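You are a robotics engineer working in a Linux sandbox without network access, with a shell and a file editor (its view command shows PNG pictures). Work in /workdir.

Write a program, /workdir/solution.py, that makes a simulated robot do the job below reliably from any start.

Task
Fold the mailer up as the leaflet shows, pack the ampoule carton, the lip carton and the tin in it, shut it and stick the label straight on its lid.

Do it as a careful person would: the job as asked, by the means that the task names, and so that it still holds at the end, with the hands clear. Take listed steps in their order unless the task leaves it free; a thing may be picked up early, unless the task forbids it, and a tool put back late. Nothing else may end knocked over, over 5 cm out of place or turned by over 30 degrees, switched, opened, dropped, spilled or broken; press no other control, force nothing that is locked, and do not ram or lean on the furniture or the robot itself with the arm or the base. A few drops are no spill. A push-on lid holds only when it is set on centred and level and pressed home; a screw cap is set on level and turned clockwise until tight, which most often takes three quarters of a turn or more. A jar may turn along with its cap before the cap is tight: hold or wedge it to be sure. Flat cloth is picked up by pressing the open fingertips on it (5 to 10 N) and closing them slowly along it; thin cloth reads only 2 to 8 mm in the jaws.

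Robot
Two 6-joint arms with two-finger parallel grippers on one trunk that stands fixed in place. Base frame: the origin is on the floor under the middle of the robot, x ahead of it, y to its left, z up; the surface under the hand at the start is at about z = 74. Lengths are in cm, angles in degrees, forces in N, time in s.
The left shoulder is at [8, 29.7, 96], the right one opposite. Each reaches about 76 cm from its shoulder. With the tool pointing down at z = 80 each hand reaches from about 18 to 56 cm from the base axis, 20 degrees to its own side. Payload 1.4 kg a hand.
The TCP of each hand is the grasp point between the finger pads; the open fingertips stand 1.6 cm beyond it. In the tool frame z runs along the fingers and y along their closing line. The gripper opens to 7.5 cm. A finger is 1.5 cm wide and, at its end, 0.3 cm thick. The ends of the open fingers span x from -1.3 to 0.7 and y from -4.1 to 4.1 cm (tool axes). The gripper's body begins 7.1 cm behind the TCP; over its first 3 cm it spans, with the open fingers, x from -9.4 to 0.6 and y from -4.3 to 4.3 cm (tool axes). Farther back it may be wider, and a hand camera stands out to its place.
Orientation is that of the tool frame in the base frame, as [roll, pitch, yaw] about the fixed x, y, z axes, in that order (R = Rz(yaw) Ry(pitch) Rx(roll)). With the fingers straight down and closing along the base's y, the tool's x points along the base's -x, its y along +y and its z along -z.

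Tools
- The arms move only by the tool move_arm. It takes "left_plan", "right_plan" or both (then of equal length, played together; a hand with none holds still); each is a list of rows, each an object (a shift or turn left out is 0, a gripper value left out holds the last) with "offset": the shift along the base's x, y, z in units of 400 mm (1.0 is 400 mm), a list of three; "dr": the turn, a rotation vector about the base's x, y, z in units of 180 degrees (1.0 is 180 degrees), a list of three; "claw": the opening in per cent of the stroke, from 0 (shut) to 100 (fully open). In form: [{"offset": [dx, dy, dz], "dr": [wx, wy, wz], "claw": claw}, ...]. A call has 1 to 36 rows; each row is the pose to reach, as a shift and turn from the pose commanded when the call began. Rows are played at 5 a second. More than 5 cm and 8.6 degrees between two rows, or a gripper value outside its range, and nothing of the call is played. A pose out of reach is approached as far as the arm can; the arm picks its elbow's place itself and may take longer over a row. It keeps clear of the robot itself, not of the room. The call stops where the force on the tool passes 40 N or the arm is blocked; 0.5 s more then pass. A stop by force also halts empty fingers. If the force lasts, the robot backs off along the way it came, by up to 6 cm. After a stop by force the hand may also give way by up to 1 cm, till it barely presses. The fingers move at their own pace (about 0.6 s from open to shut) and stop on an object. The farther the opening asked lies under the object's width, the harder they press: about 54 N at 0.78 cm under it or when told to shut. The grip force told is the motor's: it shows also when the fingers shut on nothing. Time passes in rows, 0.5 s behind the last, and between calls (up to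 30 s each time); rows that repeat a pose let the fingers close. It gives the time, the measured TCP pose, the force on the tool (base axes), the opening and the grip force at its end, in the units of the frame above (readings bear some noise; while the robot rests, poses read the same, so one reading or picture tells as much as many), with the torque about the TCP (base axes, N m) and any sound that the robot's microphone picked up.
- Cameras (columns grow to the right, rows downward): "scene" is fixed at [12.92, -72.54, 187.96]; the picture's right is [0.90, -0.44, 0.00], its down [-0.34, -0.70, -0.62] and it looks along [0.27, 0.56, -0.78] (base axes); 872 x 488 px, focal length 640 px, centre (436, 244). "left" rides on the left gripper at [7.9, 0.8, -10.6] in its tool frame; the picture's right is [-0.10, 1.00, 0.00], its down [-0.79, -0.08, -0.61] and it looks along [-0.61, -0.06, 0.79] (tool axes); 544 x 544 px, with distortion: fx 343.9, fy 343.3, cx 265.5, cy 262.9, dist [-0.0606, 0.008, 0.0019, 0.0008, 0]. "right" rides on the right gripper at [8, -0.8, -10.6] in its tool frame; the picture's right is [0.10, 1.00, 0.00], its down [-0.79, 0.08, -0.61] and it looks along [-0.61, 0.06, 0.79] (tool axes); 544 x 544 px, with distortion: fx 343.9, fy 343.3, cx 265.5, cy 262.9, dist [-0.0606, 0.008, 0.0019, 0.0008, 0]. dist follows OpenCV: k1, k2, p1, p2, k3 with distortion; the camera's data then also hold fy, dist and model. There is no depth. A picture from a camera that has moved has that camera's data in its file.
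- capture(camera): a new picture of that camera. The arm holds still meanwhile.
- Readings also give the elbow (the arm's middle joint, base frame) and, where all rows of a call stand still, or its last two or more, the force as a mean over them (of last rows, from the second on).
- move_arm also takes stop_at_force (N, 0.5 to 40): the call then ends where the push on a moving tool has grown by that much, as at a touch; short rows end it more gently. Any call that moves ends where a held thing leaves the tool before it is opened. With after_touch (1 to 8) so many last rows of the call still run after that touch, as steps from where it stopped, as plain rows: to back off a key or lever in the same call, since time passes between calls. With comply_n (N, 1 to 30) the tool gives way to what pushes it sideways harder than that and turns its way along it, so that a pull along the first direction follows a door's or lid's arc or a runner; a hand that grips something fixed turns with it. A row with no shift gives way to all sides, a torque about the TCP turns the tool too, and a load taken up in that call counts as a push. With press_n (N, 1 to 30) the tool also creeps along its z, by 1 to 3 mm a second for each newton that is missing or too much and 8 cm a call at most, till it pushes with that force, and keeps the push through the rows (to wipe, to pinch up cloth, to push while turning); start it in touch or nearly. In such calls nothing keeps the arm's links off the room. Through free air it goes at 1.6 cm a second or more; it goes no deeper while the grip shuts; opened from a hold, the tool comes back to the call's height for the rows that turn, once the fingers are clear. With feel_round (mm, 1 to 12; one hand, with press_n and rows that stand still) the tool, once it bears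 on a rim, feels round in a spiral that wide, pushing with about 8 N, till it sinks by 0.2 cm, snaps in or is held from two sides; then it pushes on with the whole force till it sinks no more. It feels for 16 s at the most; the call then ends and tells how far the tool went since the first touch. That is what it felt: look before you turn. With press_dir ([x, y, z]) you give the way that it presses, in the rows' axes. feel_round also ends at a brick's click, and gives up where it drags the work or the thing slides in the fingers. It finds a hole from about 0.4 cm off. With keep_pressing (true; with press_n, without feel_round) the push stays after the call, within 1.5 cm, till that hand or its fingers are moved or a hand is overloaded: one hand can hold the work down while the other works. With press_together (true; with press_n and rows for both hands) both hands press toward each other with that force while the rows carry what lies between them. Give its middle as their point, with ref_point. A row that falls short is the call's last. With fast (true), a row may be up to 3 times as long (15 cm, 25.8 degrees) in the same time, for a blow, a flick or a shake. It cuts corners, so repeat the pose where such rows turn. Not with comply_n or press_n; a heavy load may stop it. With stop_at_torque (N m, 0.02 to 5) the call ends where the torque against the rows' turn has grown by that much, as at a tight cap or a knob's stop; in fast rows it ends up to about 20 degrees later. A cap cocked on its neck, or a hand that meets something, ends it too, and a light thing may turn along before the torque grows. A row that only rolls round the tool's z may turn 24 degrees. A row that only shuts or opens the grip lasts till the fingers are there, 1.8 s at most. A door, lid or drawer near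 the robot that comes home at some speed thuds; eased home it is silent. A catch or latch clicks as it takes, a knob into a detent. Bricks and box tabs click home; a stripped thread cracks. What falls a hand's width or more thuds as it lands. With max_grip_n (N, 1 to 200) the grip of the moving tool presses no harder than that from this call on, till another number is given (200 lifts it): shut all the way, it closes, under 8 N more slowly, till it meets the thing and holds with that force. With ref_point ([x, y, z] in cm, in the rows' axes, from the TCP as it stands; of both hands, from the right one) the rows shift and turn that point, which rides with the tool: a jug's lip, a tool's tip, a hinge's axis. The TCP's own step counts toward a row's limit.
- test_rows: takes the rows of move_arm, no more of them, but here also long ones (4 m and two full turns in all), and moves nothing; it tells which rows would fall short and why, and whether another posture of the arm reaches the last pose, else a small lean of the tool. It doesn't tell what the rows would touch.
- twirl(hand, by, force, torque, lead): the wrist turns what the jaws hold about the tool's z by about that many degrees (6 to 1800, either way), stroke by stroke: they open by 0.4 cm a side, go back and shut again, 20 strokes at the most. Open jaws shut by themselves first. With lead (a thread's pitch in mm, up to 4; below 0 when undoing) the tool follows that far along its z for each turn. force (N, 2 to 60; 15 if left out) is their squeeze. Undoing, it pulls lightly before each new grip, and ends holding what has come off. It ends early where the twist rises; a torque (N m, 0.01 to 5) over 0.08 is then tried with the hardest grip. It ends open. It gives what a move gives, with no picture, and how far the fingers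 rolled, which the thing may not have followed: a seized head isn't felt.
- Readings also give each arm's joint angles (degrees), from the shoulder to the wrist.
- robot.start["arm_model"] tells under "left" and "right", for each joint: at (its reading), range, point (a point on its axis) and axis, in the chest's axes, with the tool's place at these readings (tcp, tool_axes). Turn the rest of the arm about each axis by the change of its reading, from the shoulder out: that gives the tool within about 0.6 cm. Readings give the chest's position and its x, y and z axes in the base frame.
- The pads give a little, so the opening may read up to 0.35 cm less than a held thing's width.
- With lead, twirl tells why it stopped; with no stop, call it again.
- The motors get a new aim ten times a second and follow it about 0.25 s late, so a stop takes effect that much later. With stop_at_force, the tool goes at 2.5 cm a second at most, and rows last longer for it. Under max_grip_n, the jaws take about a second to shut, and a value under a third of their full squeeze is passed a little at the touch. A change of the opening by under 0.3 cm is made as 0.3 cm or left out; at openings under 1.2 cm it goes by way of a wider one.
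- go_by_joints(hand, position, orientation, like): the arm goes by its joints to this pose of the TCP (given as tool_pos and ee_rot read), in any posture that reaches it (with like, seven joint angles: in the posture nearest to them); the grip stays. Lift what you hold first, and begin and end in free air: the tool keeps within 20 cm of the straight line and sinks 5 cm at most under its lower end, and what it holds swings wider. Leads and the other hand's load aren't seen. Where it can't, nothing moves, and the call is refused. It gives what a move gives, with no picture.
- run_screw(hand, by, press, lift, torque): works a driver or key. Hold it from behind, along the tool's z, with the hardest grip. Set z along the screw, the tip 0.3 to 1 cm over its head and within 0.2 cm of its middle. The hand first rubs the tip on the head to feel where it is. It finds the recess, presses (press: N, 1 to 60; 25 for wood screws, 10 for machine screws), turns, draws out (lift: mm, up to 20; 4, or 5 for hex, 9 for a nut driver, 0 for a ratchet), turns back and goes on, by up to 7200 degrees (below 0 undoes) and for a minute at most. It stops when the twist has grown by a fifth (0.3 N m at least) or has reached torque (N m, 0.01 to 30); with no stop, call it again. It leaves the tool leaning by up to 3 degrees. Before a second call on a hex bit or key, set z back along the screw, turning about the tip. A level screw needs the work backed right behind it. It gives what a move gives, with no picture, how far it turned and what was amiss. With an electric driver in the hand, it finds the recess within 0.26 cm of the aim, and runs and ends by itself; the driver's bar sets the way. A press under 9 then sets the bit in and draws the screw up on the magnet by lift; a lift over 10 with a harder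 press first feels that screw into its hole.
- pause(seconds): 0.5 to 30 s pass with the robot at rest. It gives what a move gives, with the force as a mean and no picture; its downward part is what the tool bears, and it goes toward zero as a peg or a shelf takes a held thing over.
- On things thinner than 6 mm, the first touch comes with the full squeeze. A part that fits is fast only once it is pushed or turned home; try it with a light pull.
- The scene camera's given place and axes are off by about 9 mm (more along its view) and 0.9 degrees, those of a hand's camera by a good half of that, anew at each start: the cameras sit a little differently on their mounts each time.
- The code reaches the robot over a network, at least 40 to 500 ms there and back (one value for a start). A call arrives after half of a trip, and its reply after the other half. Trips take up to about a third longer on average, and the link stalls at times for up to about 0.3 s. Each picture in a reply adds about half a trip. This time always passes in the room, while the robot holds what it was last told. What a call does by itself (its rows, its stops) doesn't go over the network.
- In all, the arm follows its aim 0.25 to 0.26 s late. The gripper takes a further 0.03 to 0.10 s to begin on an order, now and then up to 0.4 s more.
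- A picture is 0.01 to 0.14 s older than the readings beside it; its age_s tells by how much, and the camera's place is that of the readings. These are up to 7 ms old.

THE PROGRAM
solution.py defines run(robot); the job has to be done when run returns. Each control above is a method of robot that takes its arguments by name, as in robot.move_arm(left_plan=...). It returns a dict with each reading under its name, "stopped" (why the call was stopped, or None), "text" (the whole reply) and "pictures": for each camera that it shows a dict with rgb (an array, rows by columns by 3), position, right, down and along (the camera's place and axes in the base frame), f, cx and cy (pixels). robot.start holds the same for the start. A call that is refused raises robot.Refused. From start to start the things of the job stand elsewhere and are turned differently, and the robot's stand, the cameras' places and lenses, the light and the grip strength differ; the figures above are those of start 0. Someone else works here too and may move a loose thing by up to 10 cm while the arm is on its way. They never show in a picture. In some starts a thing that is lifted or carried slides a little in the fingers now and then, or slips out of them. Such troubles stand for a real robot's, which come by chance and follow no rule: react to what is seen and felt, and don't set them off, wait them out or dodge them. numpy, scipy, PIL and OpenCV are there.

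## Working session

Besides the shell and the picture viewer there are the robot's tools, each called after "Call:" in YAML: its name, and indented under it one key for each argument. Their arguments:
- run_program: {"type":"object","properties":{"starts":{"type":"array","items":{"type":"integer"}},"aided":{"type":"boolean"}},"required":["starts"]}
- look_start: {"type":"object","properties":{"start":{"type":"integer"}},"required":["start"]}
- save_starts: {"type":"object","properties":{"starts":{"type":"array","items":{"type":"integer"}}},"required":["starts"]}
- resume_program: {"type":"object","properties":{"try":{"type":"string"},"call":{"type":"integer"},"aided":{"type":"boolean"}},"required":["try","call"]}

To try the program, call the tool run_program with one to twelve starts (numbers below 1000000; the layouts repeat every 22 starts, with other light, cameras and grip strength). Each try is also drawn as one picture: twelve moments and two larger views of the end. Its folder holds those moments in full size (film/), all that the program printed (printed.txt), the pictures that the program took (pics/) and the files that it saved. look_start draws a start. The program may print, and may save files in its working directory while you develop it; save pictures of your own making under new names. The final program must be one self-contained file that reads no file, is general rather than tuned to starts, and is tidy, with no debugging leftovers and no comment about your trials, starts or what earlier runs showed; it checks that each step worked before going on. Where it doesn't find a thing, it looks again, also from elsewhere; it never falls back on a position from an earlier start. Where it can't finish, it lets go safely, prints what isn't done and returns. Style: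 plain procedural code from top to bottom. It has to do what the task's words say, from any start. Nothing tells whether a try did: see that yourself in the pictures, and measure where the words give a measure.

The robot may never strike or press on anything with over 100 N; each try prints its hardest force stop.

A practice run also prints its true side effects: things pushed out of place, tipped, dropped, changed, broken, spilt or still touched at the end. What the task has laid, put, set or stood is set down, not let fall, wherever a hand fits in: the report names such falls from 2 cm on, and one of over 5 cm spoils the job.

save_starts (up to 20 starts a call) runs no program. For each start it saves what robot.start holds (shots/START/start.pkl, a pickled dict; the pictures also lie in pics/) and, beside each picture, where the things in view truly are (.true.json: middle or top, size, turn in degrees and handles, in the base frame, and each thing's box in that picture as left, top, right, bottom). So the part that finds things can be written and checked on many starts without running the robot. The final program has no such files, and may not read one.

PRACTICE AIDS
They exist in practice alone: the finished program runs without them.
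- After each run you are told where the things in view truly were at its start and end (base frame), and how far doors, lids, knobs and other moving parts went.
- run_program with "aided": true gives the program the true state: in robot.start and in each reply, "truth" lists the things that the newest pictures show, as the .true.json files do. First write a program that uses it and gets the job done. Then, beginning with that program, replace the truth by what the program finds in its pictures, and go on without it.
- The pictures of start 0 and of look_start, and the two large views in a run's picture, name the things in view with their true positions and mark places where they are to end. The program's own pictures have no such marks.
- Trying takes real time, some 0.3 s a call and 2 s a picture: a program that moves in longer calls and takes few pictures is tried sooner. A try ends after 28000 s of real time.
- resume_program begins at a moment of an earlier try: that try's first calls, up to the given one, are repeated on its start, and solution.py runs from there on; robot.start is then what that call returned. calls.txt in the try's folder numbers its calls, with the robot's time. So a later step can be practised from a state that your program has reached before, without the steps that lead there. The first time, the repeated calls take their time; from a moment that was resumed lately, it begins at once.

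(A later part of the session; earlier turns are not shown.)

```bash
cd /workdir; wc -l src/*.py; cat src/10_arm.py src/20_mailer.py
```

```text
   335 src/10_arm.py
   259 src/20_mailer.py
   251 src/30_vision.py
   283 src/35_look.py
   352 src/40_fold.py
    88 src/42_slide.py
    93 src/44_ears.py
   195 src/45_walls.py
   142 src/50_pack.py
   129 src/55_lid.py
   168 src/60_label.py
    84 src/70_run.py
  2379 total
"""Folds the mailer, packs the three goods in it, shuts it and sticks the label on its lid.

Lengths are in cm, angles in degrees and forces in N. Places on the mailer are given as
(u, v, z): u along the floor to the right, v toward the lid, z above the table. A hand's
strokes are written as for the right hand, and mirrored in u for the left.
"""
import re
from collections import namedtuple
from itertools import dropwhile, product
from types import SimpleNamespace

import cv2
import numpy as np
from scipy.optimize import least_squares
from scipy.spatial import cKDTree
from scipy.spatial.transform import Rotation

HANDS = ('left', 'right')
OTHER = {'left': 'right', 'right': 'left'}
OUTWARD = {'left': -1, 'right': 1}
TABLE = 74.0
X, Y, Z = np.eye(3)
S = SimpleNamespace()


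class Failed(Exception):
    """A step that could not be done."""


# ---------------------------------------------------------------- geometry

def about(axis, degrees):
    return Rotation.from_rotvec(np.multiply.outer(degrees, axis), degrees=True).as_matrix()


def turn_between(a, b):
    """The rotation vector, in degrees, that takes orientation a to b."""
    return Rotation.from_matrix(b @ np.swapaxes(a, -1, -2)).as_rotvec(degrees=True)


def turned(vector):
    return Rotation.from_rotvec(vector, degrees=True).as_matrix()


def cos_sin(degrees):
    return np.cos(np.radians(degrees)), np.sin(np.radians(degrees))


def wrap(degrees, period=360):
    return (degrees + period / 2) % period - period / 2


def length(vectors):
    return np.linalg.norm(vectors, axis=-1)


# ---------------------------------------------------------------- the arms

LIMITS = np.array([[-148, 173], [-88, 118], [22, 175], [-88, 88], [2, 178], [-118, 118]], float)
STIFFNESS = np.array([80, 80, 80, 10, 10, 10.0])
JOINT_FRICTION = np.array([0.3, 0.9, 0.55, 0.45, 0.4, 0.4])
TOOL_DOWN = np.diag([-1.0, 1.0, -1.0])
FINGERTIP = 1.6
WRIST_TO_TIP = np.array([4.4, 0, 16.63 + FINGERTIP])
FULL_GAP, PALM, MOST_STRAIN = 7.5, 8.7, 19.5
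BEAM, SHOULDER_RADIUS = (16.3, 88.7), 6.5


def row_of_balls(link, first, last, radius, count):
    return [(link, *centre, radius) for centre in np.linspace(first, last, count)]


# Link (upper arm, forearm, wrist, hand), centre in that link's frame and radius.
ARM_BALLS = np.array(
    row_of_balls(0, (0, 0, 13), (0, 0, 26.4), 4.2, 3)
    + row_of_balls(1, (0, 0, 0), (2.3, 0, 6), 5.5, 2)
    + row_of_balls(1, (4, 0, 7), (21, 0, 5), 3.2, 6)
    + row_of_balls(1, (24.6, 0, 6), (24.6, 0, 6), 4.6, 1)
    + row_of_balls(1, (26.5, -4, 6), (26.5, 4, 6), 1.6, 2)
    + row_of_balls(2, (8, -2, 1), (8, -2, 1), 2.2, 1)
    + row_of_balls(2, (0.4, 0, 6), (4.5, 0, 2.6), 2.9, 3)
    + row_of_balls(2, (5, 0, 0), (7.2, 0, -1.2), 2.8, 2)
    + row_of_balls(2, (7.5, 0, 1), (7.5, 0, 2.4), 2.6, 2)
    + row_of_balls(3, (-4.4, 0, -19.6), (-4.4, 0, -13.6), 3.0, 3)
    + row_of_balls(3, (-8, -2.9, -10.2), (-0.8, -2.9, -10.2), 1.6, 4)
    + row_of_balls(3, (-8, 2.9, -10.2), (-0.8, 2.9, -10.2), 1.6, 4)
    + row_of_balls(3, (-8, 0, -10.2), (-0.8, 0, -10.2), 1.6, 2)
    + row_of_balls(3, (1, 0, -13.1), (6, 0, -13.1), 1.2, 3)
    + row_of_balls(3, (8.5, 0, -13), (8.5, 0, -13), 2.2, 1))
# A finger and its link as balls: centre from the fingertip, and radius.
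FINGER_BALLS = np.array([(0, 0.15, -0.5, 0.5), (-0.4, 0.3, -2, 0.7), (0, 0.5, -4, 0.7), (-2.3, 0.5, -4, 0.7),
                         (-0.2, 0.8, -6.6, 0.9), (-2.2, 0.8, -6.6, 0.9), (-4.2, 0.8, -6.6, 0.9), (-4.2, 3.1, -8, 0.8)])

NO_LOAD = np.zeros((0, 4))
# An arm's error: the offsets of its six joints, and a shift and a turn of the fingertips in the base frame.
NO_ERROR = np.zeros(12)

# A waypoint: the middle between the fingertips, the tool's axes, the push and the opening.
Way = namedtuple('Way', 'p R push gap')


def shoulder(hand):
    return np.array([6, -30.0 * OUTWARD[hand], 96])


def joints_for(hand, p, R):
    """Joint angles for stacks of fingertip poses; an elbow angle of zero marks those out of reach."""
    side = -OUTWARD[hand]
    wrist = p - R @ WRIST_TO_TIP - shoulder(hand)
    azimuth = np.degrees(np.arctan2(wrist[:, 1], wrist[:, 0]))
    pitch, roll, spin = Rotation.from_matrix(about(Z, -azimuth) @ R @ TOOL_DOWN).as_euler('YXZ', degrees=True).T
    out = length(wrist[:, :2]) - 2 + 7.4 * cos_sin(pitch)[1]
    up = wrist[:, 2] + 7.4 * cos_sin(pitch)[0]
    upper, fore = 26.4, np.hypot(24.5, 6)
    cosine = (out ** 2 + up ** 2 - upper ** 2 - fore ** 2) / (2 * upper * fore)
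    bend = np.arccos(np.clip(cosine, -1, 1))
    second = np.degrees(np.arctan2(out, up) - np.arctan2(fore * np.sin(bend), upper + fore * np.cos(bend)))
    third = np.degrees(bend + np.arctan2(6, 24.5)) - 100 * np.maximum(cosine - 1, 0)
    return np.column_stack([-side * azimuth, second, third, pitch - second - third + 180, 90 + side * roll, side * spin])


def link_frames(hand, q, error):
    """Origins and axes of the upper arm, the forearm, the wrist and the fingertips."""
    side, q = -OUTWARD[hand], q + error[:6]
    swing = about(Z, -side * q[:, 0])
    upper = swing @ about(Y, q[:, 1])
    fore = upper @ about(Y, q[:, 2] - 90)
    wrist = fore @ about(Y, q[:, 3] - 90)
    tool = wrist @ about(X, side * (q[:, 4] - 90)) @ about(Z, side * q[:, 5]) @ TOOL_DOWN
    root = shoulder(hand) + error[6:9] + swing @ [2, 0, 0]
    elbow = root + upper @ [0, 0, 26.4]
    joint = elbow + fore @ [24.5, 0, 6] + wrist @ [0, 0, -7.4]
    return np.stack([root, elbow, joint, joint + tool @ WRIST_TO_TIP], 1), np.stack([upper, fore, wrist, turned(error[9:]) @ tool], 1)


def tip_poses(hand, q, error=NO_ERROR):
    origins, axes = link_frames(hand, q, error)
    return origins[:, 3], axes[:, 3]


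def joints_of(hand, ways, error=NO_ERROR):
    return joints_for(hand, np.array([w.p for w in ways]) - error[6:9], turned(-error[9:]) @ np.array([w.R for w in ways])) - error[:6]


def as_true(hand, way):
    """Where the fingertips truly are when they read like this."""
    p, R = tip_poses(hand, joints_of(hand, [way]), S.error[hand])
    return way._replace(p=p[0], R=R[0])


def as_read(hand, way):
    p, R = tip_poses(hand, joints_of(hand, [way], S.error[hand]))
    return way._replace(p=p[0], R=R[0])


def yielding(hand, q):
    """By how many degrees each joint gives way to one newton on the hand, along each axis."""
    def point(joints):
        p, R = tip_poses(hand, joints)
        return p - S.bears_at[hand] * R[:, :, 2]
    levers = np.stack([point(q + nudge) - point(q) for nudge in 0.01 * np.eye(6)], 1) / np.radians(0.01) / 100
    return np.degrees(levers / STIFFNESS[:, None])


def loaded_joints(hand, ways):
    """The joint angles of the waypoints, those to command so that the soft joints give their push, and the strain of that.

    An arm that trails its command by too much is stopped as blocked, so a push is cut down to what the arm can give.
    """
    q, push = joints_of(hand, ways, S.error[hand]), np.array([w.push for w in ways])
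    if not push.any():
        return q, q, 0.0
    give = np.einsum('njk,nk->nj', yielding(hand, q), push)
    (p, R), (pushed, bent) = tip_poses(hand, q), tip_poses(hand, q + give)
    strain = np.maximum(length(turn_between(R, bent)), 1.47 * length(pushed - p))
    return q, q + give * (MOST_STRAIN / np.maximum(strain, MOST_STRAIN))[:, None], strain.max()


def limit_margin(q):
    return min((q - LIMITS[:, 0]).min(), (LIMITS[:, 1] - q).min())


def arm_balls(hand, q, gaps, error):
    """Centres (row, ball, xyz) and radii of the balls that fill the arm, then its fingers, then what they hold."""
    origins, axes = link_frames(hand, q, error)
    link = ARM_BALLS[:, 0].astype(int)
    centres = [origins[:, link] + np.einsum('nbij,bj->nbi', axes[:, link], ARM_BALLS[:, 1:4])]
    for side in (-1, 1):
        local = (FINGER_BALLS[:, :3] + np.multiply.outer(gaps, Y / 2)[:, None]) * (1, side, 1)
        centres.append(origins[:, 3:] + np.einsum('nij,nbj->nbi', axes[:, 3], local))
    load = S.load[hand]
    centres.append(origins[:, 3:] + np.einsum('nij,bj->nbi', axes[:, 3], load[:, :3]))
    return np.concatenate(centres, 1), np.r_[ARM_BALLS[:, 4], FINGER_BALLS[:, 3], FINGER_BALLS[:, 3], load[:, 3]]


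def between(a, b, share):
    return Way(a.p + share * (b.p - a.p), turned(share * turn_between(a.R, b.R)) @ a.R,
               a.push + share * (b.push - a.push), a.gap + share * (b.gap - a.gap))


def steps_between(a, b, cm, degrees):
    return max(1, int(np.ceil(max(length(b.p - a.p) / cm, length(turn_between(a.R, b.R)) / degrees,
                                  length(b.push - a.push) / 8, abs(b.gap - a.gap) / (1.2 * cm)))))


def filled(plans, cm, degrees):
    """The hands' waypoints with steps between them, in equal number for each hand."""
    dense = {hand: [ways[0]] for hand, ways in plans.items()}
    for k in range(1, len(next(iter(plans.values())))):
        count = max(steps_between(ways[k - 1], ways[k], cm, degrees) for ways in plans.values())
        for hand, ways in plans.items():
            dense[hand] += [between(ways[k - 1], ways[k], (i + 1) / count) for i in range(count)]
    return dense


# ---------------------------------------------------------------- moving

def reading(hand):
    """The fingertips' pose as the robot reads it."""
    R = Rotation.from_euler('xyz', S.reply[hand + '_ee_rot'], degrees=True).as_matrix()
    return Way(S.reply[hand + '_tool_pos'] + FINGERTIP * R[:, 2], R, np.zeros(3), S.reply[hand + '_finger_gap'])


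def felt(hand):
    """The push of the fingertips, from how far the joints lag behind their command."""
    now, sent = joints_of(hand, [reading(hand), S.sent[hand]])
    return np.linalg.lstsq(yielding(hand, now[None])[0], sent - now - S.lead[hand] * JOINT_FRICTION)[0]


def stay(hand):
    """The hand is to stay where it has got to, without pushing."""
    S.aim[hand], S.lead[hand] = as_true(hand, reading(hand))._replace(gap=S.sent[hand].gap), np.zeros(6)


def commands(hand, ways):
    """Poses to command for these waypoints, ahead of them by the load and by the joints' friction."""
    q = loaded_joints(hand, ways)[1]
    if limit_margin(q[1:]) < -3:
        raise Failed(f'the {hand} hand cannot reach a place')
    leads = [S.lead[hand]]
    for step in np.diff(q, axis=0):
        leads.append(np.clip(leads[-1] + step / 0.25, -1, 1))
    S.lead[hand] = leads[-1]
    q = np.clip(q + np.array(leads) * JOINT_FRICTION, LIMITS[:, 0] + 0.5, LIMITS[:, 1] - 0.5)
    poses = [Way(p, R, np.zeros(3), w.gap) for p, R, w in zip(*tip_poses(hand, q), ways)]
    return [S.sent[hand]] + poses[1:]


def row_for(origin, way):
    shift = way.p - origin.p - FINGERTIP * (way.R[:, 2] - origin.R[:, 2])
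    return {'offset': (shift / 40).tolist(), 'dr': (turn_between(origin.R, way.R) / 180).tolist(),
            'claw': float(np.clip(100 * way.gap / FULL_GAP, 0, 100))}


def shortfalls():
    """For each hand that fell short in the last call: the row, and by how many centimetres and degrees."""
    found = re.findall(r'(left|right) hand out of reach.*?row (\d+).*?short by ([\d.]+) cm and ([\d.]+)', S.reply['text'])
    return {hand: (int(row), float(cm), float(degrees)) for hand, row, cm, degrees in found}


def cut_short(last, row, cm, degrees):
    """The pose that a hand was sent to in place of a row that it could not take."""
    step = row_for(last, row)
    size, miss = max((40 * length(step['offset']), cm), (18 * length(step['dr']), degrees / 10))
    return between(last, row, max(1 - miss / max(size, 0.01), 0))._replace(gap=row.gap)


def move(plans, cm=3.5, degrees=7, settle=1, carrying=False, **options):
    """Takes the hands through their waypoints together. Tells whether they got there.

    Card that slides off a finger, a jolt or a row that falls a little short also ends a call. The hands then go on,
    unless a thing that is being carried may be lost.
    """
    dense = filled({hand: [S.aim[hand], *ways] for hand, ways in plans.items()}, cm, degrees)
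    rows = {hand: commands(hand, ways) for hand, ways in dense.items()}
    rows = {hand: ways + ways[-1:] * settle for hand, ways in rows.items()}
    patience = 8
    while len(rows[next(iter(rows))]) > 1:
        rows = filled({hand: [S.sent[hand], *ways[1:]] for hand, ways in rows.items()}, 4.6, 8.3)
        S.reply = S.robot.move_arm(**{hand + '_plan': [row_for(ways[0], w) for w in ways[1:37]]
                                      for hand, ways in rows.items()}, **options)
        S.clicks += S.reply['text'].count('click')
        stopped, short = S.reply['stopped'] or '', shortfalls()
        played = min([36, len(rows[next(iter(rows))]) - 1] + [row for row, _, _ in short.values()])
        if stopped:
            row = re.search(r'row (\d+)', stopped)
            played = max(int(row[1]) - 2, 0) if row else 0
            patience -= 9 if carrying or not row else 1 if 'left the tool' in stopped else 3 if 'force' in stopped else 5
            rows = {hand: rows.get(hand, [S.sent[hand]] * len(rows[next(iter(rows))])) for hand in HANDS}
            S.sent = {hand: reading(hand)._replace(gap=rows[hand][played + 1].gap) for hand in HANDS}
            gently = filled({hand: [S.sent[hand], rows[hand][played + 1]] for hand in HANDS}, 1.2, 4)
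            rows = {hand: ways[:played] + gently[hand] + ways[played + 2:] for hand, ways in rows.items()}
        else:
            S.sent.update({hand: ways[played] for hand, ways in rows.items()})
            for hand, (_, short_cm, short_degrees) in short.items():
                S.sent[hand] = cut_short(*rows[hand][played - 1:played + 1], short_cm, short_degrees)
                patience -= 9 if short_cm > 3.5 or short_degrees > 9 else 0.3 + 0.5 * short_cm
        if patience < 0:
            S.wariness = min(S.wariness + 0.6 * bool(short), 1.2)
            for hand in rows:
                stay(hand)
            return False
        rows = {hand: ways[played:] for hand, ways in rows.items()}
    S.aim.update({hand: ways[-1] for hand, ways in plans.items()})
    return True


def together(plans, cm=1.2, **options):
    if not move(plans, cm, **options):
        raise Failed('a hand was stopped on its way')


def stroke(hand, ways, cm=1.2, **options):
    together({hand: ways}, cm, **options)


def grip(hand, gap, force=200, wait=0):
    stroke(hand, [S.aim[hand]._replace(gap=gap)], cm=FULL_GAP, settle=1 + round(5 * wait), max_grip_n=force)


def true_up(hand):
    """In free air a hand rests where it is sent. If it does not, a row was cut short, and the command is put right."""
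    p, R = tip_poses(hand, joints_of(hand, [reading(hand)]) + S.lead[hand] * JOINT_FRICTION)
    if length(p[0] - S.sent[hand].p) > 0.6 or length(turn_between(R[0], S.sent[hand].R)) > 2.5:
        S.sent[hand] = S.sent[hand]._replace(p=p[0], R=R[0])
        stroke(hand, [S.aim[hand]])


def forget_load(hand):
    S.held.pop(hand, None)
    S.load[hand] = NO_LOAD


def shifted(way, shift):
    return way._replace(p=way.p + shift, push=np.zeros(3))


# ---------------------------------------------------------------- the mailer

CARD = 0.3
FLOOR_U, FLOOR_V, WALL = 10.33, 5.65, 6.8
EAR_U, TOP_U, INNER_U, FLAP_U = 10.0, 17.12, 17.8, 24.32
LID_V, TUCK_V, WING_U = 12.45, 23.38, 9.25
EAR = np.array([(EAR_U, 6.03), (15.1, 6.03), (15.1, 10.75), (12.7, 12.1), (EAR_U, 12.2)])
WING = np.array([(WING_U, 12.72), (10.2, 12.85), (11.4, 13.35), (13.05, 14.7), (15.02, 17.3), (15.02, 20.7), (WING_U, 22.85)])
NOTCH = np.array([(-1.15, 0), (-0.95, 0.55), (-0.55, 0.92), (0, 1.05), (0.55, 0.92), (0.95, 0.55), (1.15, 0)]) - (0, LID_V)
TAB = np.array([(FLAP_U, 1.85), (FLAP_U + 0.25, 2.2), (FLAP_U + 0.25, 3.65), (FLAP_U, 4.0)])

# A panel: the one it hangs on, a point of its hinge, the way it runs from there, and its flat outline.
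Panel = namedtuple('Panel', 'parent hinge runs outline')


def rectangle(u0, u1, v0, v1):
    return np.array([(u0, v0), (u1, v0), (u1, v1), (u0, v1)])


def blank_panels():
    panels = {
        'floor': Panel(None, (0, 0), Y, rectangle(-FLOOR_U, FLOOR_U, -FLOOR_V, FLOOR_V)),
        'front wall': Panel('floor', (0, -FLOOR_V), -Y, np.vstack([rectangle(EAR_U, -EAR_U, -FLOOR_V, -LID_V)[[3, 0, 1, 2]], NOTCH])),
        'back wall': Panel('floor', (0, FLOOR_V), Y, rectangle(-EAR_U, EAR_U, FLOOR_V, LID_V)),
        'lid': Panel('back wall', (0, LID_V), Y, rectangle(-WING_U, WING_U, LID_V, TUCK_V)),
        'tuck flap': Panel('lid', (0, TUCK_V), Y, np.array([(-8.75, TUCK_V), (8.75, TUCK_V), (8.75, 27.5), (8.2, 28.9),
                                                           (6.8, 29.5), (-6.8, 29.5), (-8.2, 28.9), (-8.75, 27.5)]))}
    for side, s in OUTWARD.items():
        for name, parent, hinge, outline in (
                ('front ear', 'front wall', EAR_U, EAR * (1, -1)),
                ('back ear', 'back wall', EAR_U, EAR),
                ('wing', 'lid', WING_U, WING),
                ('outer wall', 'floor', FLOOR_U, rectangle(FLOOR_U, TOP_U, -FLOOR_V, FLOOR_V)),
                ('wall top', side + ' outer wall', TOP_U, rectangle(TOP_U, INNER_U, -5.35, 5.35)),
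                ('inner wall', side + ' wall top', INNER_U,
                 np.array([(INNER_U, -5.3), (FLAP_U, -5), *TAB[::-1] * (1, -1), *TAB, (FLAP_U, 5), (INNER_U, 5.3)]))):
            panels[f'{side} {name}'] = Panel(parent, (s * hinge, 0), s * X, outline * (s, 1))
    return panels


PANELS = blank_panels()
SLOTS = [rectangle(9.42, 9.88, 1.77, 4.12) * signs for signs in product((-1, 1), (-1, 1))]


def panel_frames(folds):
    """For each panel the turn and shift that take its flat outline to its place on the mailer."""
    frames = {None: (np.eye(3), CARD / 2 * Z)}
    for name, panel in PANELS.items():
        R, t = frames[panel.parent]
        fold, hinge = about(np.cross(panel.runs, Z), folds.get(name, 0.0)), np.array([*panel.hinge, 0])
        frames[name] = R @ fold, t + R @ (hinge - fold @ hinge)
    return frames


def grid_in(outline, step):
    low, high = outline.min(0), outline.max(0)
    axes = [np.linspace(a, b, int(np.ceil((b - a) / step)) + 1) for a, b in zip(low, high)]
    contour = outline.astype(np.float32)
    return np.array([p for p in product(*axes) if cv2.pointPolygonTest(contour, p, True) > -0.2])


def along_outline(outline, step):
    return np.vstack([np.linspace(a, b, int(np.ceil(length(b - a) / step)), endpoint=False)
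                      for a, b in zip(outline, np.roll(outline, -1, 0))])


PANEL_POINTS = {name: grid_in(panel.outline, 1.3) for name, panel in PANELS.items()}
BLANK_OUTLINE = np.pad(np.vstack([along_outline(panel.outline, 3) for panel in PANELS.values()]), ((0, 0), (0, 1)))


def placed(pose, points):
    """Points of a thing's own frame in the base frame, for its pose (x, y, yaw) on the table."""
    return np.asarray(points) @ about(Z, pose[2]).T + (pose[0], pose[1], TABLE)


def mailer_points(folds, without=()):
    frames = panel_frames(folds)
    return placed(S.mailer, np.vstack([points @ frames[name][0][:, :2].T + frames[name][1]
                                       for name, points in PANEL_POINTS.items() if name not in without]))


def edge_height(name):
    R, t = panel_frames(S.folds)[name]
    return (PANEL_POINTS[name] @ R[:, :2].T + t)[:, 2].max()


def tool(lean=0, forward=0, yaw=0, spin=0):
    """Tool axes on the mailer. At zero the fingers point down and close along u, with the camera in front.

    The hand leans out to its own side and the fingers point forward; a spin of 90 puts the camera outside.
    """
    return about(Z, -yaw) @ about(Y, lean) @ about(X, forward) @ about(Z, spin + 90) @ TOOL_DOWN


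def at(hand, place, R, gap=0.0, push=(0, 0, 0), finger=None, pose=None):
    """A waypoint on the mailer, mirrored for the left hand.

    With finger (a direction), it is the tip of the finger on that side that comes to the place.
    """
    place = np.array(place, float)
    if finger is not None:
        place -= np.sign(R[:, 1] @ finger) * gap / 2 * R[:, 1]
    pose = S.mailer if pose is None else pose
    to_base = about(Z, pose[2]) @ np.diag([OUTWARD[hand], 1, 1])
    return Way(placed(pose, np.zeros(3)) + to_base @ place, to_base @ R @ np.diag([1, OUTWARD[hand], 1]), to_base @ np.array(push, float), gap)


def dip(R):
    """How far the lowest corner of the shut fingers lies under the middle of their tips."""
    return 0.5 * abs(R[2, 0]) + 0.3 * abs(R[2, 1])


def tip_on_mailer(hand):
    offset = as_true(hand, reading(hand)).p - placed(S.mailer, np.zeros(3))
    return offset @ about(Z, S.mailer[2]) * (OUTWARD[hand], 1, 1)


# ---------------------------------------------------------------- choosing postures and routes

CLUTTER_TOP, FEEDER_TOP = 1.5, 7.5
SIZES = {'feeder': (13.5, 13.3), 'label': (8.5, 11)}


def obstacles(without=(), sweeps=()):
    """Points of all that stands on the table, with the mailer also in the given further states of folding."""
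    clouds = [mailer_points({**S.folds, **folds}, without) for folds in ({}, *sweeps)]
    for name, (width, depth) in SIZES.items():
        if name in S.places and name not in without:
            top = grid_in(rectangle(-width / 2, width / 2, -depth / 2, depth / 2), 1.5)
            clouds += [placed(S.places[name], np.c_[top, np.full(len(top), z)]) for z in np.arange(FEEDER_TOP + 0.8, 4, -1.4)]
    if 'clutter' not in without:
        clouds.append(S.clutter + CLUTTER_TOP * Z)
    points = np.vstack([*clouds, shoulder('left') - 50 * X])
    return cKDTree(points[points[:, 2] > TABLE + 0.9])


def swept(hand, ways, berth=0.0):
    """The balls that the arm fills along these waypoints, as it stands and as it is commanded, with a berth round its wrist."""
    dense = filled({hand: list(ways)}, 3, 10)[hand]
    (q, commanded, strain), gaps = loaded_joints(hand, dense), [w.gap for w in dense]
    centres, radii = arm_balls(hand, q, gaps, S.error[hand])
    q, centres = np.vstack([q, commanded]), np.vstack([centres, arm_balls(hand, commanded, gaps, NO_ERROR)[0]])
    radii[:len(ARM_BALLS)] += berth * (ARM_BALLS[:, 0] == 2)
    trees = {radius: cKDTree(centres[:, radii == radius].reshape(-1, 3)) for radius in np.unique(radii)}
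    return SimpleNamespace(q=q, centres=centres, radii=radii, real=len(dense), strain=strain, trees=trees)


def room_for(arm, cloud, other):
    """For each step, the least room between an arm and the table, the things on it, the robot's body and the other arm."""
    centres = arm.centres[:arm.real]
    rooms = [(cloud.query(centres, distance_upper_bound=9)[0] - arm.radii).min(1),
             (centres[..., 2] - TABLE - arm.radii)[:, :len(ARM_BALLS)].min(1)]
    ahead, above = arm.centres[:, 5:, 0] - BEAM[0], arm.centres[:, 5:, 2] - BEAM[1]
    own = [np.hypot(np.maximum(ahead, 0), np.maximum(above, 0)) + np.minimum(np.maximum(ahead, above), 0) - arm.radii[5:],
           length(abs(arm.centres[:, 14:, :2]) - shoulder('left')[:2]) - SHOULDER_RADIUS - arm.radii[14:]]
    for radius, tree in other.trees.items() if other else ():
        own.append(tree.query(arm.centres, distance_upper_bound=radius + 10)[0] - arm.radii - radius - 1)
    return np.concatenate([*rooms, np.hstack(own).min(1) - S.wariness]).reshape(-1, arm.real).min(0)


def trouble(hand, ways, cloud, other):
    """A cost that grows as the waypoints near the joints' limits, a stretched arm, a strained wrist or a collision."""
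    arm = swept(hand, ways)
    margin = limit_margin(arm.q)
    if margin < 1:
        return 1000 - margin
    room = room_for(arm, cloud, other).min()
    return (max(7 - margin, 0) + 0.015 * max(55 - arm.q[:, 2].min(), 0) ** 2 + 0.3 * max(arm.strain - 13, 0)
            + max(arm.strain - MOST_STRAIN, 0) + 4 * max(1.5 - room, 0) + 30 * max(0.3 - room, 0))


def standing(hand):
    return swept(hand, [S.aim[hand]])


def cheapest(candidates, rough, further, most=None):
    """The candidate with the least sum of a rough cost and a further one that takes long to work out, and that sum."""
    best, least = None, np.inf
    for cost, candidate in sorted(((rough(candidate), candidate) for candidate in candidates), key=lambda pair: pair[0])[:most]:
        if cost >= least:
            break
        cost += further(candidate)
        if cost < least:
            best, least = candidate, cost
    return best, least


def least_trouble(hand, make, cloud, other, **choices):
    """The arguments for make whose waypoints are the least trouble, and that trouble. Of each choice the first is liked best."""
    def arguments(ranks):
        return {name: values[rank] for (name, values), rank in zip(choices.items(), ranks)}
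    best, least = cheapest(product(*(range(len(values)) for values in choices.values())), lambda ranks: 0.5 * sum(ranks),
                           lambda ranks: trouble(hand, make(**arguments(ranks)), cloud, other))
    return arguments(best), least


def choose(hand, make, cloud, other, **choices):
    best, least = least_trouble(hand, make, cloud, other, **choices)
    if least >= 1000:
        raise Failed(f'the {hand} hand finds no posture for its work')
    return best


def by_joints(hand, nodes):
    """Waypoints that lead from node to node evenly in all joints."""
    q = joints_of(hand, nodes, S.error[hand])
    ways = []
    for k, node in enumerate(nodes[1:]):
        if 0 in (k, len(nodes) - 2 - k) and length(node.p - nodes[k].p) == 0:
            continue
        count = steps_between(nodes[k], node, 3, 6)
        inner = tip_poses(hand, np.linspace(q[k], q[k + 1], count + 1), S.error[hand])
        gaps = np.linspace(nodes[k].gap, node.gap, count + 1)
        ways += [Way(p, R, np.zeros(3), gap) for p, R, gap in zip(*inner, gaps)][1:-1] + [node]
    return ways


def parked(hand, gap):
    return Way(np.array([31, -27.0 * OUTWARD[hand], TABLE + 20]), TOOL_DOWN, np.zeros(3), gap)


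def travel(hand, goal, **options):
    """Goes through free air by the most direct route that keeps clear."""
    here = shifted(S.aim[hand], 0)
    cloud, other, out = obstacles(), standing(OTHER[hand]), -OUTWARD[hand] * Y
    detours = [up * Z + aside * out - back * X for up, aside, back in (
        (0, 0, 0), (5, 0, 0), (2, 5, 0), (3, 0, 6), (11, 0, 0), (3, 7, 8), (9, 0, 7), (6, 12, 4), (2, 0, 17), (2, 21, 0), (2, 5, 25))]

    def route(first, last):
        return by_joints(hand, [here, shifted(here, first), shifted(goal, last), goal])

    def crowding(pair):
        arm = swept(hand, [here, *route(*pair)])
        if limit_margin(arm.q) <= -2:
            return np.inf
        room = room_for(arm, cloud, other)
        return (np.maximum(3 - room, 0) ** 2).sum() + 30 * max(0.5 - room.min(), 0) + max(3 - limit_margin(arm.q), 0)
    best = cheapest(product(detours, detours), lambda pair: 0.15 * length(np.array(pair)).sum(), crowding)[0]
    if best is None:
        raise Failed(f'the {hand} hand finds no way to its work')
    stroke(hand, route(*best), cm=4, degrees=8, **options)
    true_up(hand)


def park(hand):
    travel(hand, parked(hand, S.aim[hand].gap))


def arrive(goals):
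    """Brings both hands to their goals, the one first that the other is less in the way of."""
    cloud = obstacles()
    costs = {hand: trouble(hand, [goal], cloud, standing(OTHER[hand])) for hand, goal in goals.items()}
    order = sorted(goals, key=costs.get)
    if costs[order[0]] > 6:
        park(order[1])
    for hand in order:
        travel(hand, goals[hand])
```

```bash
cd /workdir; cat src/45_walls.py src/70_run.py
```

```text
# ---------------------------------------------------------------- the back wall and the double side walls

def back_wall_ways(hand, start, end):
    """The fingers take the standing back ear from above and turn with it round the back wall's hinge."""
    def way(angle, gap=0.0, back_off=0.0):
        R = tool(0, max(angle - start, 2 * back_off))
        pinch = np.array([EAR_U + 0.2, FLOOR_V, CARD / 2]) + about(X, angle) @ (0, 4.9, 2.9)
        return at(hand, pinch + (1.2 - back_off) * R[:, 2], R, gap)
    return SimpleNamespace(take=[way(start, 4, 7), way(start, 4, 4), way(start, 4)],
                           carry=[way(angle) for angle in np.linspace(start, end, 9)],
                           back=[way(angle) for angle in np.linspace(end, 0.5 * (end - 5), 4)],
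                           leave=[way(0.5 * (end - 5), 4), way(0.5 * (end - 5), 4, 7)])


def back_wall_path(hand):
    return joined(back_wall_ways(hand, min(S.folds['back wall'], 27), 63)) + joined(back_wall_ways(hand, 27, 86))


def raise_back_wall(hand):
    """Raises the back wall in two goes, as the wrist cannot turn far enough in one, and keeps hold of it."""
    hold_down(OTHER[hand], [(3, -1), (5, -1), (1, -1)], back_wall_path(hand), [{'back wall': angle} for angle in (30, 60, 75, 88)], (0, 0, -8))
    for end in (63, 86)[int(S.folds['back wall'] > 18):]:
        stroke(hand, back_wall_ways(hand, S.folds['back wall'], end).take[:1], cm=2.5)
        look(hand, {'back wall': (S.folds['back wall'],)}, STILL if end < 80 else NUDGED)
        ways = back_wall_ways(hand, S.folds['back wall'], end)
        stroke(hand, ways.take, cm=2)
        pinch(hand, 'back ear', 40)
        stroke(hand, ways.carry, degrees=5)
        if end < 80:
            stroke(hand, ways.back)
            grip(hand, 4)
            stroke(hand, ways.leave, cm=2.5)
        S.folds['back wall'] = end if end > 80 else 26
    let_go(OTHER[hand])


SIDE_FLAP = Flap(np.array([17.5, 0, 0]), X, FLAP_U - 17.5)
SIDE_FLAP_POSTURES = [tool(0, forward, yaw) for yaw in (0, 15) for forward in (5, 12, 18)]


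def lift_side_flap(hand):
    S.unsure = side_of(hand)[:3]
    pry_up(hand, hand + ' inner wall', SIDE_FLAP, SIDE_FLAP_POSTURES, [(3, 0), (5, 0), (1, 0)])
    stroke(hand, [shifted(S.aim[hand], 5 * Z)], cm=2.5, settle=0)
    let_go(OTHER[hand])


# The hand that rolls a side wall keeps at this place along it, with its fingers tilted forward, clear of the lid's wing.
ROLL_V, ROLL_TILT = 3.2, 45


def roll_ways(hand, tilt):
    """The shut fingers raise the side flap; then one holds the outer wall while the other leads the inner wall down."""
    flap = Flap(np.array([FLOOR_U, ROLL_V, 0]), X, FLAP_U - FLOOR_U)

    def behind(angle, radius, lean, gap):
        R = tool(lean, np.interp(angle, (25, 72), (tilt, ROLL_TILT)))
        return at(hand, round_hinge(flap, angle, radius, lowest=0.65), R, gap, finger=Z)

    def astride(outer, inner):
        across = np.array(inner) - outer
        R = tool(np.degrees(np.arctan2(across[1], -across[0])), ROLL_TILT)
        return at(hand, ((outer[0] + inner[0]) / 2, ROLL_V, (outer[1] + inner[1]) / 2), R, length(across))
    return SimpleNamespace(
        enter=[behind(25, 18, 45, 0), behind(0, 16, 45, 0), behind(0, 12, 45, 0)],
        carry=[behind(20, 11.3, 50, 0), behind(40, 10.8, 58, 2.5), behind(55, 10.6, 62, 5), behind(72, 10.6, 62, 7.3),
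               behind(88, 10.6, 62, 7.3), astride((10.5, 3.6), (7.2, 10.2))],
        roll=[astride((10.45, 3.6), (6.1, 8.8)), astride((10.45, 3.6), (5.7, 7.1)), astride((10.45, 3.6), (6, 5.4)),
              astride((10.45, 3.4), (6.8, 3.7)), seating_way(hand, 3.4), seating_way(hand, 1.5)])


def seating_way(hand, gap, down=0, lean=0):
    """The fingers lie astride the double wall, so low down that the palm comes onto its top. A lean swings their tips outward."""
    u = FLOOR_U + 0.1 - max(gap, 0.9) / 2 + 0.09 * lean
    return at(hand, (u, ROLL_V, 1.4 if down else 2), tool(-lean, ROLL_TILT), gap, (0, 0, -down))


def seating_steps():
    """Opening, squeeze, push and lean of the tries at seating the tabs, which slide in only while held lightly."""
    steps = [(0, 200, 0, 0)]
    for squeeze, lean in ((7, 0), (11, 0), (9, 4), (11, -3), (15, 0), (11, 7), (9, 0)):
        grips = [(1.5, 200, 6), (0, squeeze, 4), (0, squeeze, 26)] + [(gap, 200, 27) for gap in (1.4, 0.92, 0.5, 1.4)]
        if squeeze > 10:
            grips += [(gap, 200, 0) for gap in (1.5, 0, 1.4, 0.92)] + [(0.92, 200, 26), (1.4, 200, 27)]
        steps += [(*step, lean) for step in grips]
    return steps


def roll_strokes(hand):
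    return hand, [joined(roll_ways(hand, tilt)) for tilt in (28, 18)]


def plan_roll(hand, other):
    return choose(hand, lambda tilt: joined(roll_ways(hand, tilt)), obstacles(without=side_of(hand)), other, tilt=(28, 24, 20, 15))['tilt']


def get_under_side_flap(hand, tilt):
    """Where the fingers run against the flap's edge, they pry it higher while the other hand keeps its hold."""
    name = hand + ' inner wall'
    for _ in range(3):
        travel(hand, roll_ways(hand, tilt).enter[0])
        look(hand)
        ways = roll_ways(hand, tilt)
        stroke(hand, ways.enter, cm=1.8)
        if tip_on_mailer(hand)[0] < FLAP_U - 0.4:
            return ways
        stroke(hand, ways.enter[1::-1], cm=1.8)
        R = plan_pry(hand, name, SIDE_FLAP, SIDE_FLAP_POSTURES, standing(OTHER[hand]))
        travel(hand, pry_ways(hand, SIDE_FLAP, R).over[1])
        look(hand)
        pry(hand, SIDE_FLAP, R)
        look(hand, {name: (18, 8)})
    raise Failed(f'the {hand} hand did not get under the side flap')


def roll_side(hand, tilt):
    """The palm presses on the rolled wall while the fingers, squeezing lightly, bring its tabs over their slots."""
    parts, clicks = side_of(hand), S.clicks
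    S.unsure = parts[:3] + ['back wall', 'right back ear'] * (hand == 'left')
    ways = get_under_side_flap(hand, tilt)
    stroke(hand, ways.carry + ways.roll)
    S.folds.update(zip(parts, (48, 35, 55)))
    S.bears_at[hand] = PALM
    for gap, squeeze, down, lean in seating_steps():
        if S.clicks == clicks:
            stroke(hand, [seating_way(hand, gap, down, lean)], cm=0.7, settle=2 if gap else 6, max_grip_n=squeeze)
    if S.clicks > clicks:
        S.latched.add(hand)
        stroke(hand, [seating_way(hand, 2, 14, 8), seating_way(hand, 2, 26, 8)], cm=0.7, settle=4, max_grip_n=200)
    stroke(hand, [seating_way(hand, 1.4, 5)], max_grip_n=200)
    S.bears_at[hand] = 0
    if hand not in S.latched:
        raise Failed(f'the tabs of the {hand} wall did not click home')
    S.folds.update(zip(parts, (90, 90, 90, 90, 90)))
    S.unsure = []


def build_left_wall():
    """The right hand holds the back wall up by its ear until the left side wall holds it."""
    survey()
    make_room(unfit_for_left_wall, strokes=[('right', [back_wall_path('right')]), roll_strokes('left')])
    if edge_height('left inner wall') < RAISED:
        lift_side_flap('left')
    S.unsure = ['back wall', 'right back ear']
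    raise_back_wall('right')
    holding, tilt = S.aim['right']._replace(push=-9 * Z), plan_roll('left', standing('right'))
    for tries_left in (2, 1, 0):
        try:
            stroke('right', [holding])
            roll_side('left', tilt)
            break
        except Failed as failure:
            if not tries_left:
                raise
            print(f'Trying again, as {failure}.')
            back_off(['left'])
            travel('left', roll_ways('left', tilt).enter[0])
            look('left', {name: (S.folds[name], 5, 30, 60) for name in side_of('left')[:3]})
    stroke('right', [shifted(S.aim['right'], 0)])
    grip('right', 3)
    here = S.aim['right']
    stroke('right', [shifted(here, 3 * Z - 4 * here.R[:, 2]), shifted(here, 8 * Z - 6 * here.R[:, 2])], cm=2)
    release('left', back=8)
    look('right', {'back wall': (87,), 'right back ear': (90,)})


def build_right_wall():
    survey()
    make_room(unfit_for_right_wall, unfit_for_lid, strokes=[roll_strokes('right')])
    if edge_height('right inner wall') < RAISED:
        lift_side_flap('right')
    tilt = plan_roll('right', None)
    hold_side_wall('left', joined(roll_ways('right', tilt)))
    roll_side('right', tilt)
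    release('left')
    release('right', back=8)
    look('right')


def fold_next():
    """Takes the next step of folding the box. Tells whether there was one left."""
    ears = [(hand, end) for end in ('front', 'back') for hand in HANDS[::-1] if S.folds[f'{hand} {end} ear'] < 68 and not S.latched]
    if S.folds['front wall'] < 74:
        fold_front_wall()
    elif ears:
        (fold_front_ear if ears[0][1] == 'front' else fold_back_ear)(ears[0][0])
    elif 'left' not in S.latched:
        build_left_wall()
    elif 'right' not in S.latched:
        build_right_wall()
    else:
        return False
    return True


# ---------------------------------------------------------------- the job

def set_up(robot):
    S.robot, S.reply, S.clicks, S.wariness, S.label_laid, S.label_pressed = robot, robot.start, 0, 0.0, False, False
    S.aim, S.lead, S.held, S.places, S.unsure, S.packed, S.latched = {}, {}, {}, {}, [], [], set()
    S.error, S.mount, S.cast, S.load, S.bears_at = (dict.fromkeys(HANDS, value) for value in (NO_ERROR, np.zeros(3), np.zeros(2), NO_LOAD, 0))
    S.mailer, S.folds, S.clutter = np.zeros(3), dict.fromkeys(NAMES[1:], 0.0), np.zeros((0, 3))
    S.sent, S.doubt = {hand: reading(hand) for hand in HANDS}, first_doubt()
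    for hand in HANDS:
        stay(hand)


def back_off(hands=HANDS):
    """The hands stop pushing, let go of the mailer and draw back the way that has the most room."""
    gaps = {}
    for hand in hands:
        stay(hand)
        gap, S.bears_at[hand] = reading(hand).gap, 0
        if lost_good(hand) and not isinstance(S.held.get(hand), Hold):
            forget_load(hand)
        gaps[hand] = 0 if hand in S.held else min(gap + 1.8 * (gap > 0.01), FULL_GAP)
    move({hand: [S.aim[hand]._replace(gap=gaps[hand])] for hand in hands}, settle=3, max_grip_n=22 if S.held else 200)
    for hand in sorted(hands, key=lambda hand: -S.aim[hand].p[2]):
        here, cloud, other = S.aim[hand], obstacles(), standing(OTHER[hand])

        def crowding(shift):
            arm = swept(hand, [here, shifted(here, shift)])
            return (np.maximum(2 - room_for(arm, cloud, other), 0) ** 2).mean() + 9 * max(-limit_margin(arm.q), 0)
        if here.p[2] < TABLE + 18:
            shifts = [up * Z - back * here.R[:, 2] for up, back in ((9, 0), (5, 5), (2, 9), (0, 10), (5, 0))]
            move({hand: [shifted(here, min(shifts, key=crowding))]}, cm=1.5)


def put_back():
    """What a hand still holds is set down where it was taken."""
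    for hand in list(S.held):
        *open_ways, gripping, lifted = S.taken_along
        travel(hand, lifted)
        stroke(hand, [gripping])
        forget_load(hand)
        grip(hand, open_ways[-1].gap)
        stroke(hand, open_ways[::-1])


def see_through(take_step, look_first, most_failures):
    """Takes steps until none is left. After one that fails, the hands let go and the table is looked over anew."""
    failures, upset = 0, False
    for _ in range(18 + most_failures):
        try:
            if upset:
                back_off()
            if upset or look_first:
                survey()
            S.unsure, upset, look_first = [], False, False
            if not take_step():
                return
        except (Failed, S.robot.Refused) as failure:
            failures, upset = failures + 1, True
            if failures > most_failures:
                raise Failed(failure)
            print(f'Trying again, as {failure}.')
    raise Failed('it took too many steps')


STAGES = [('folding the mailer', fold_next, True, 8), ('packing', pack_next, True, 8),
          ('shutting the lid', shut_next, False, 4), ('sticking the label on', label_next, False, 4)]


def run(robot):
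    set_up(robot)
    for number, (_, *stage) in enumerate(STAGES):
        try:
            see_through(*stage)
        except Failed as failure:
            print(f'Stopped, as {failure}. Not done: {", ".join(what for what, *_ in STAGES[number:])}.')
            break
    try:
        back_off()
        put_back()
        arrive({hand: parked(hand, S.aim[hand].gap) for hand in HANDS})
    except (Failed, robot.Refused) as failure:
        print(f'The hands could not be drawn right back, as {failure}.')
```

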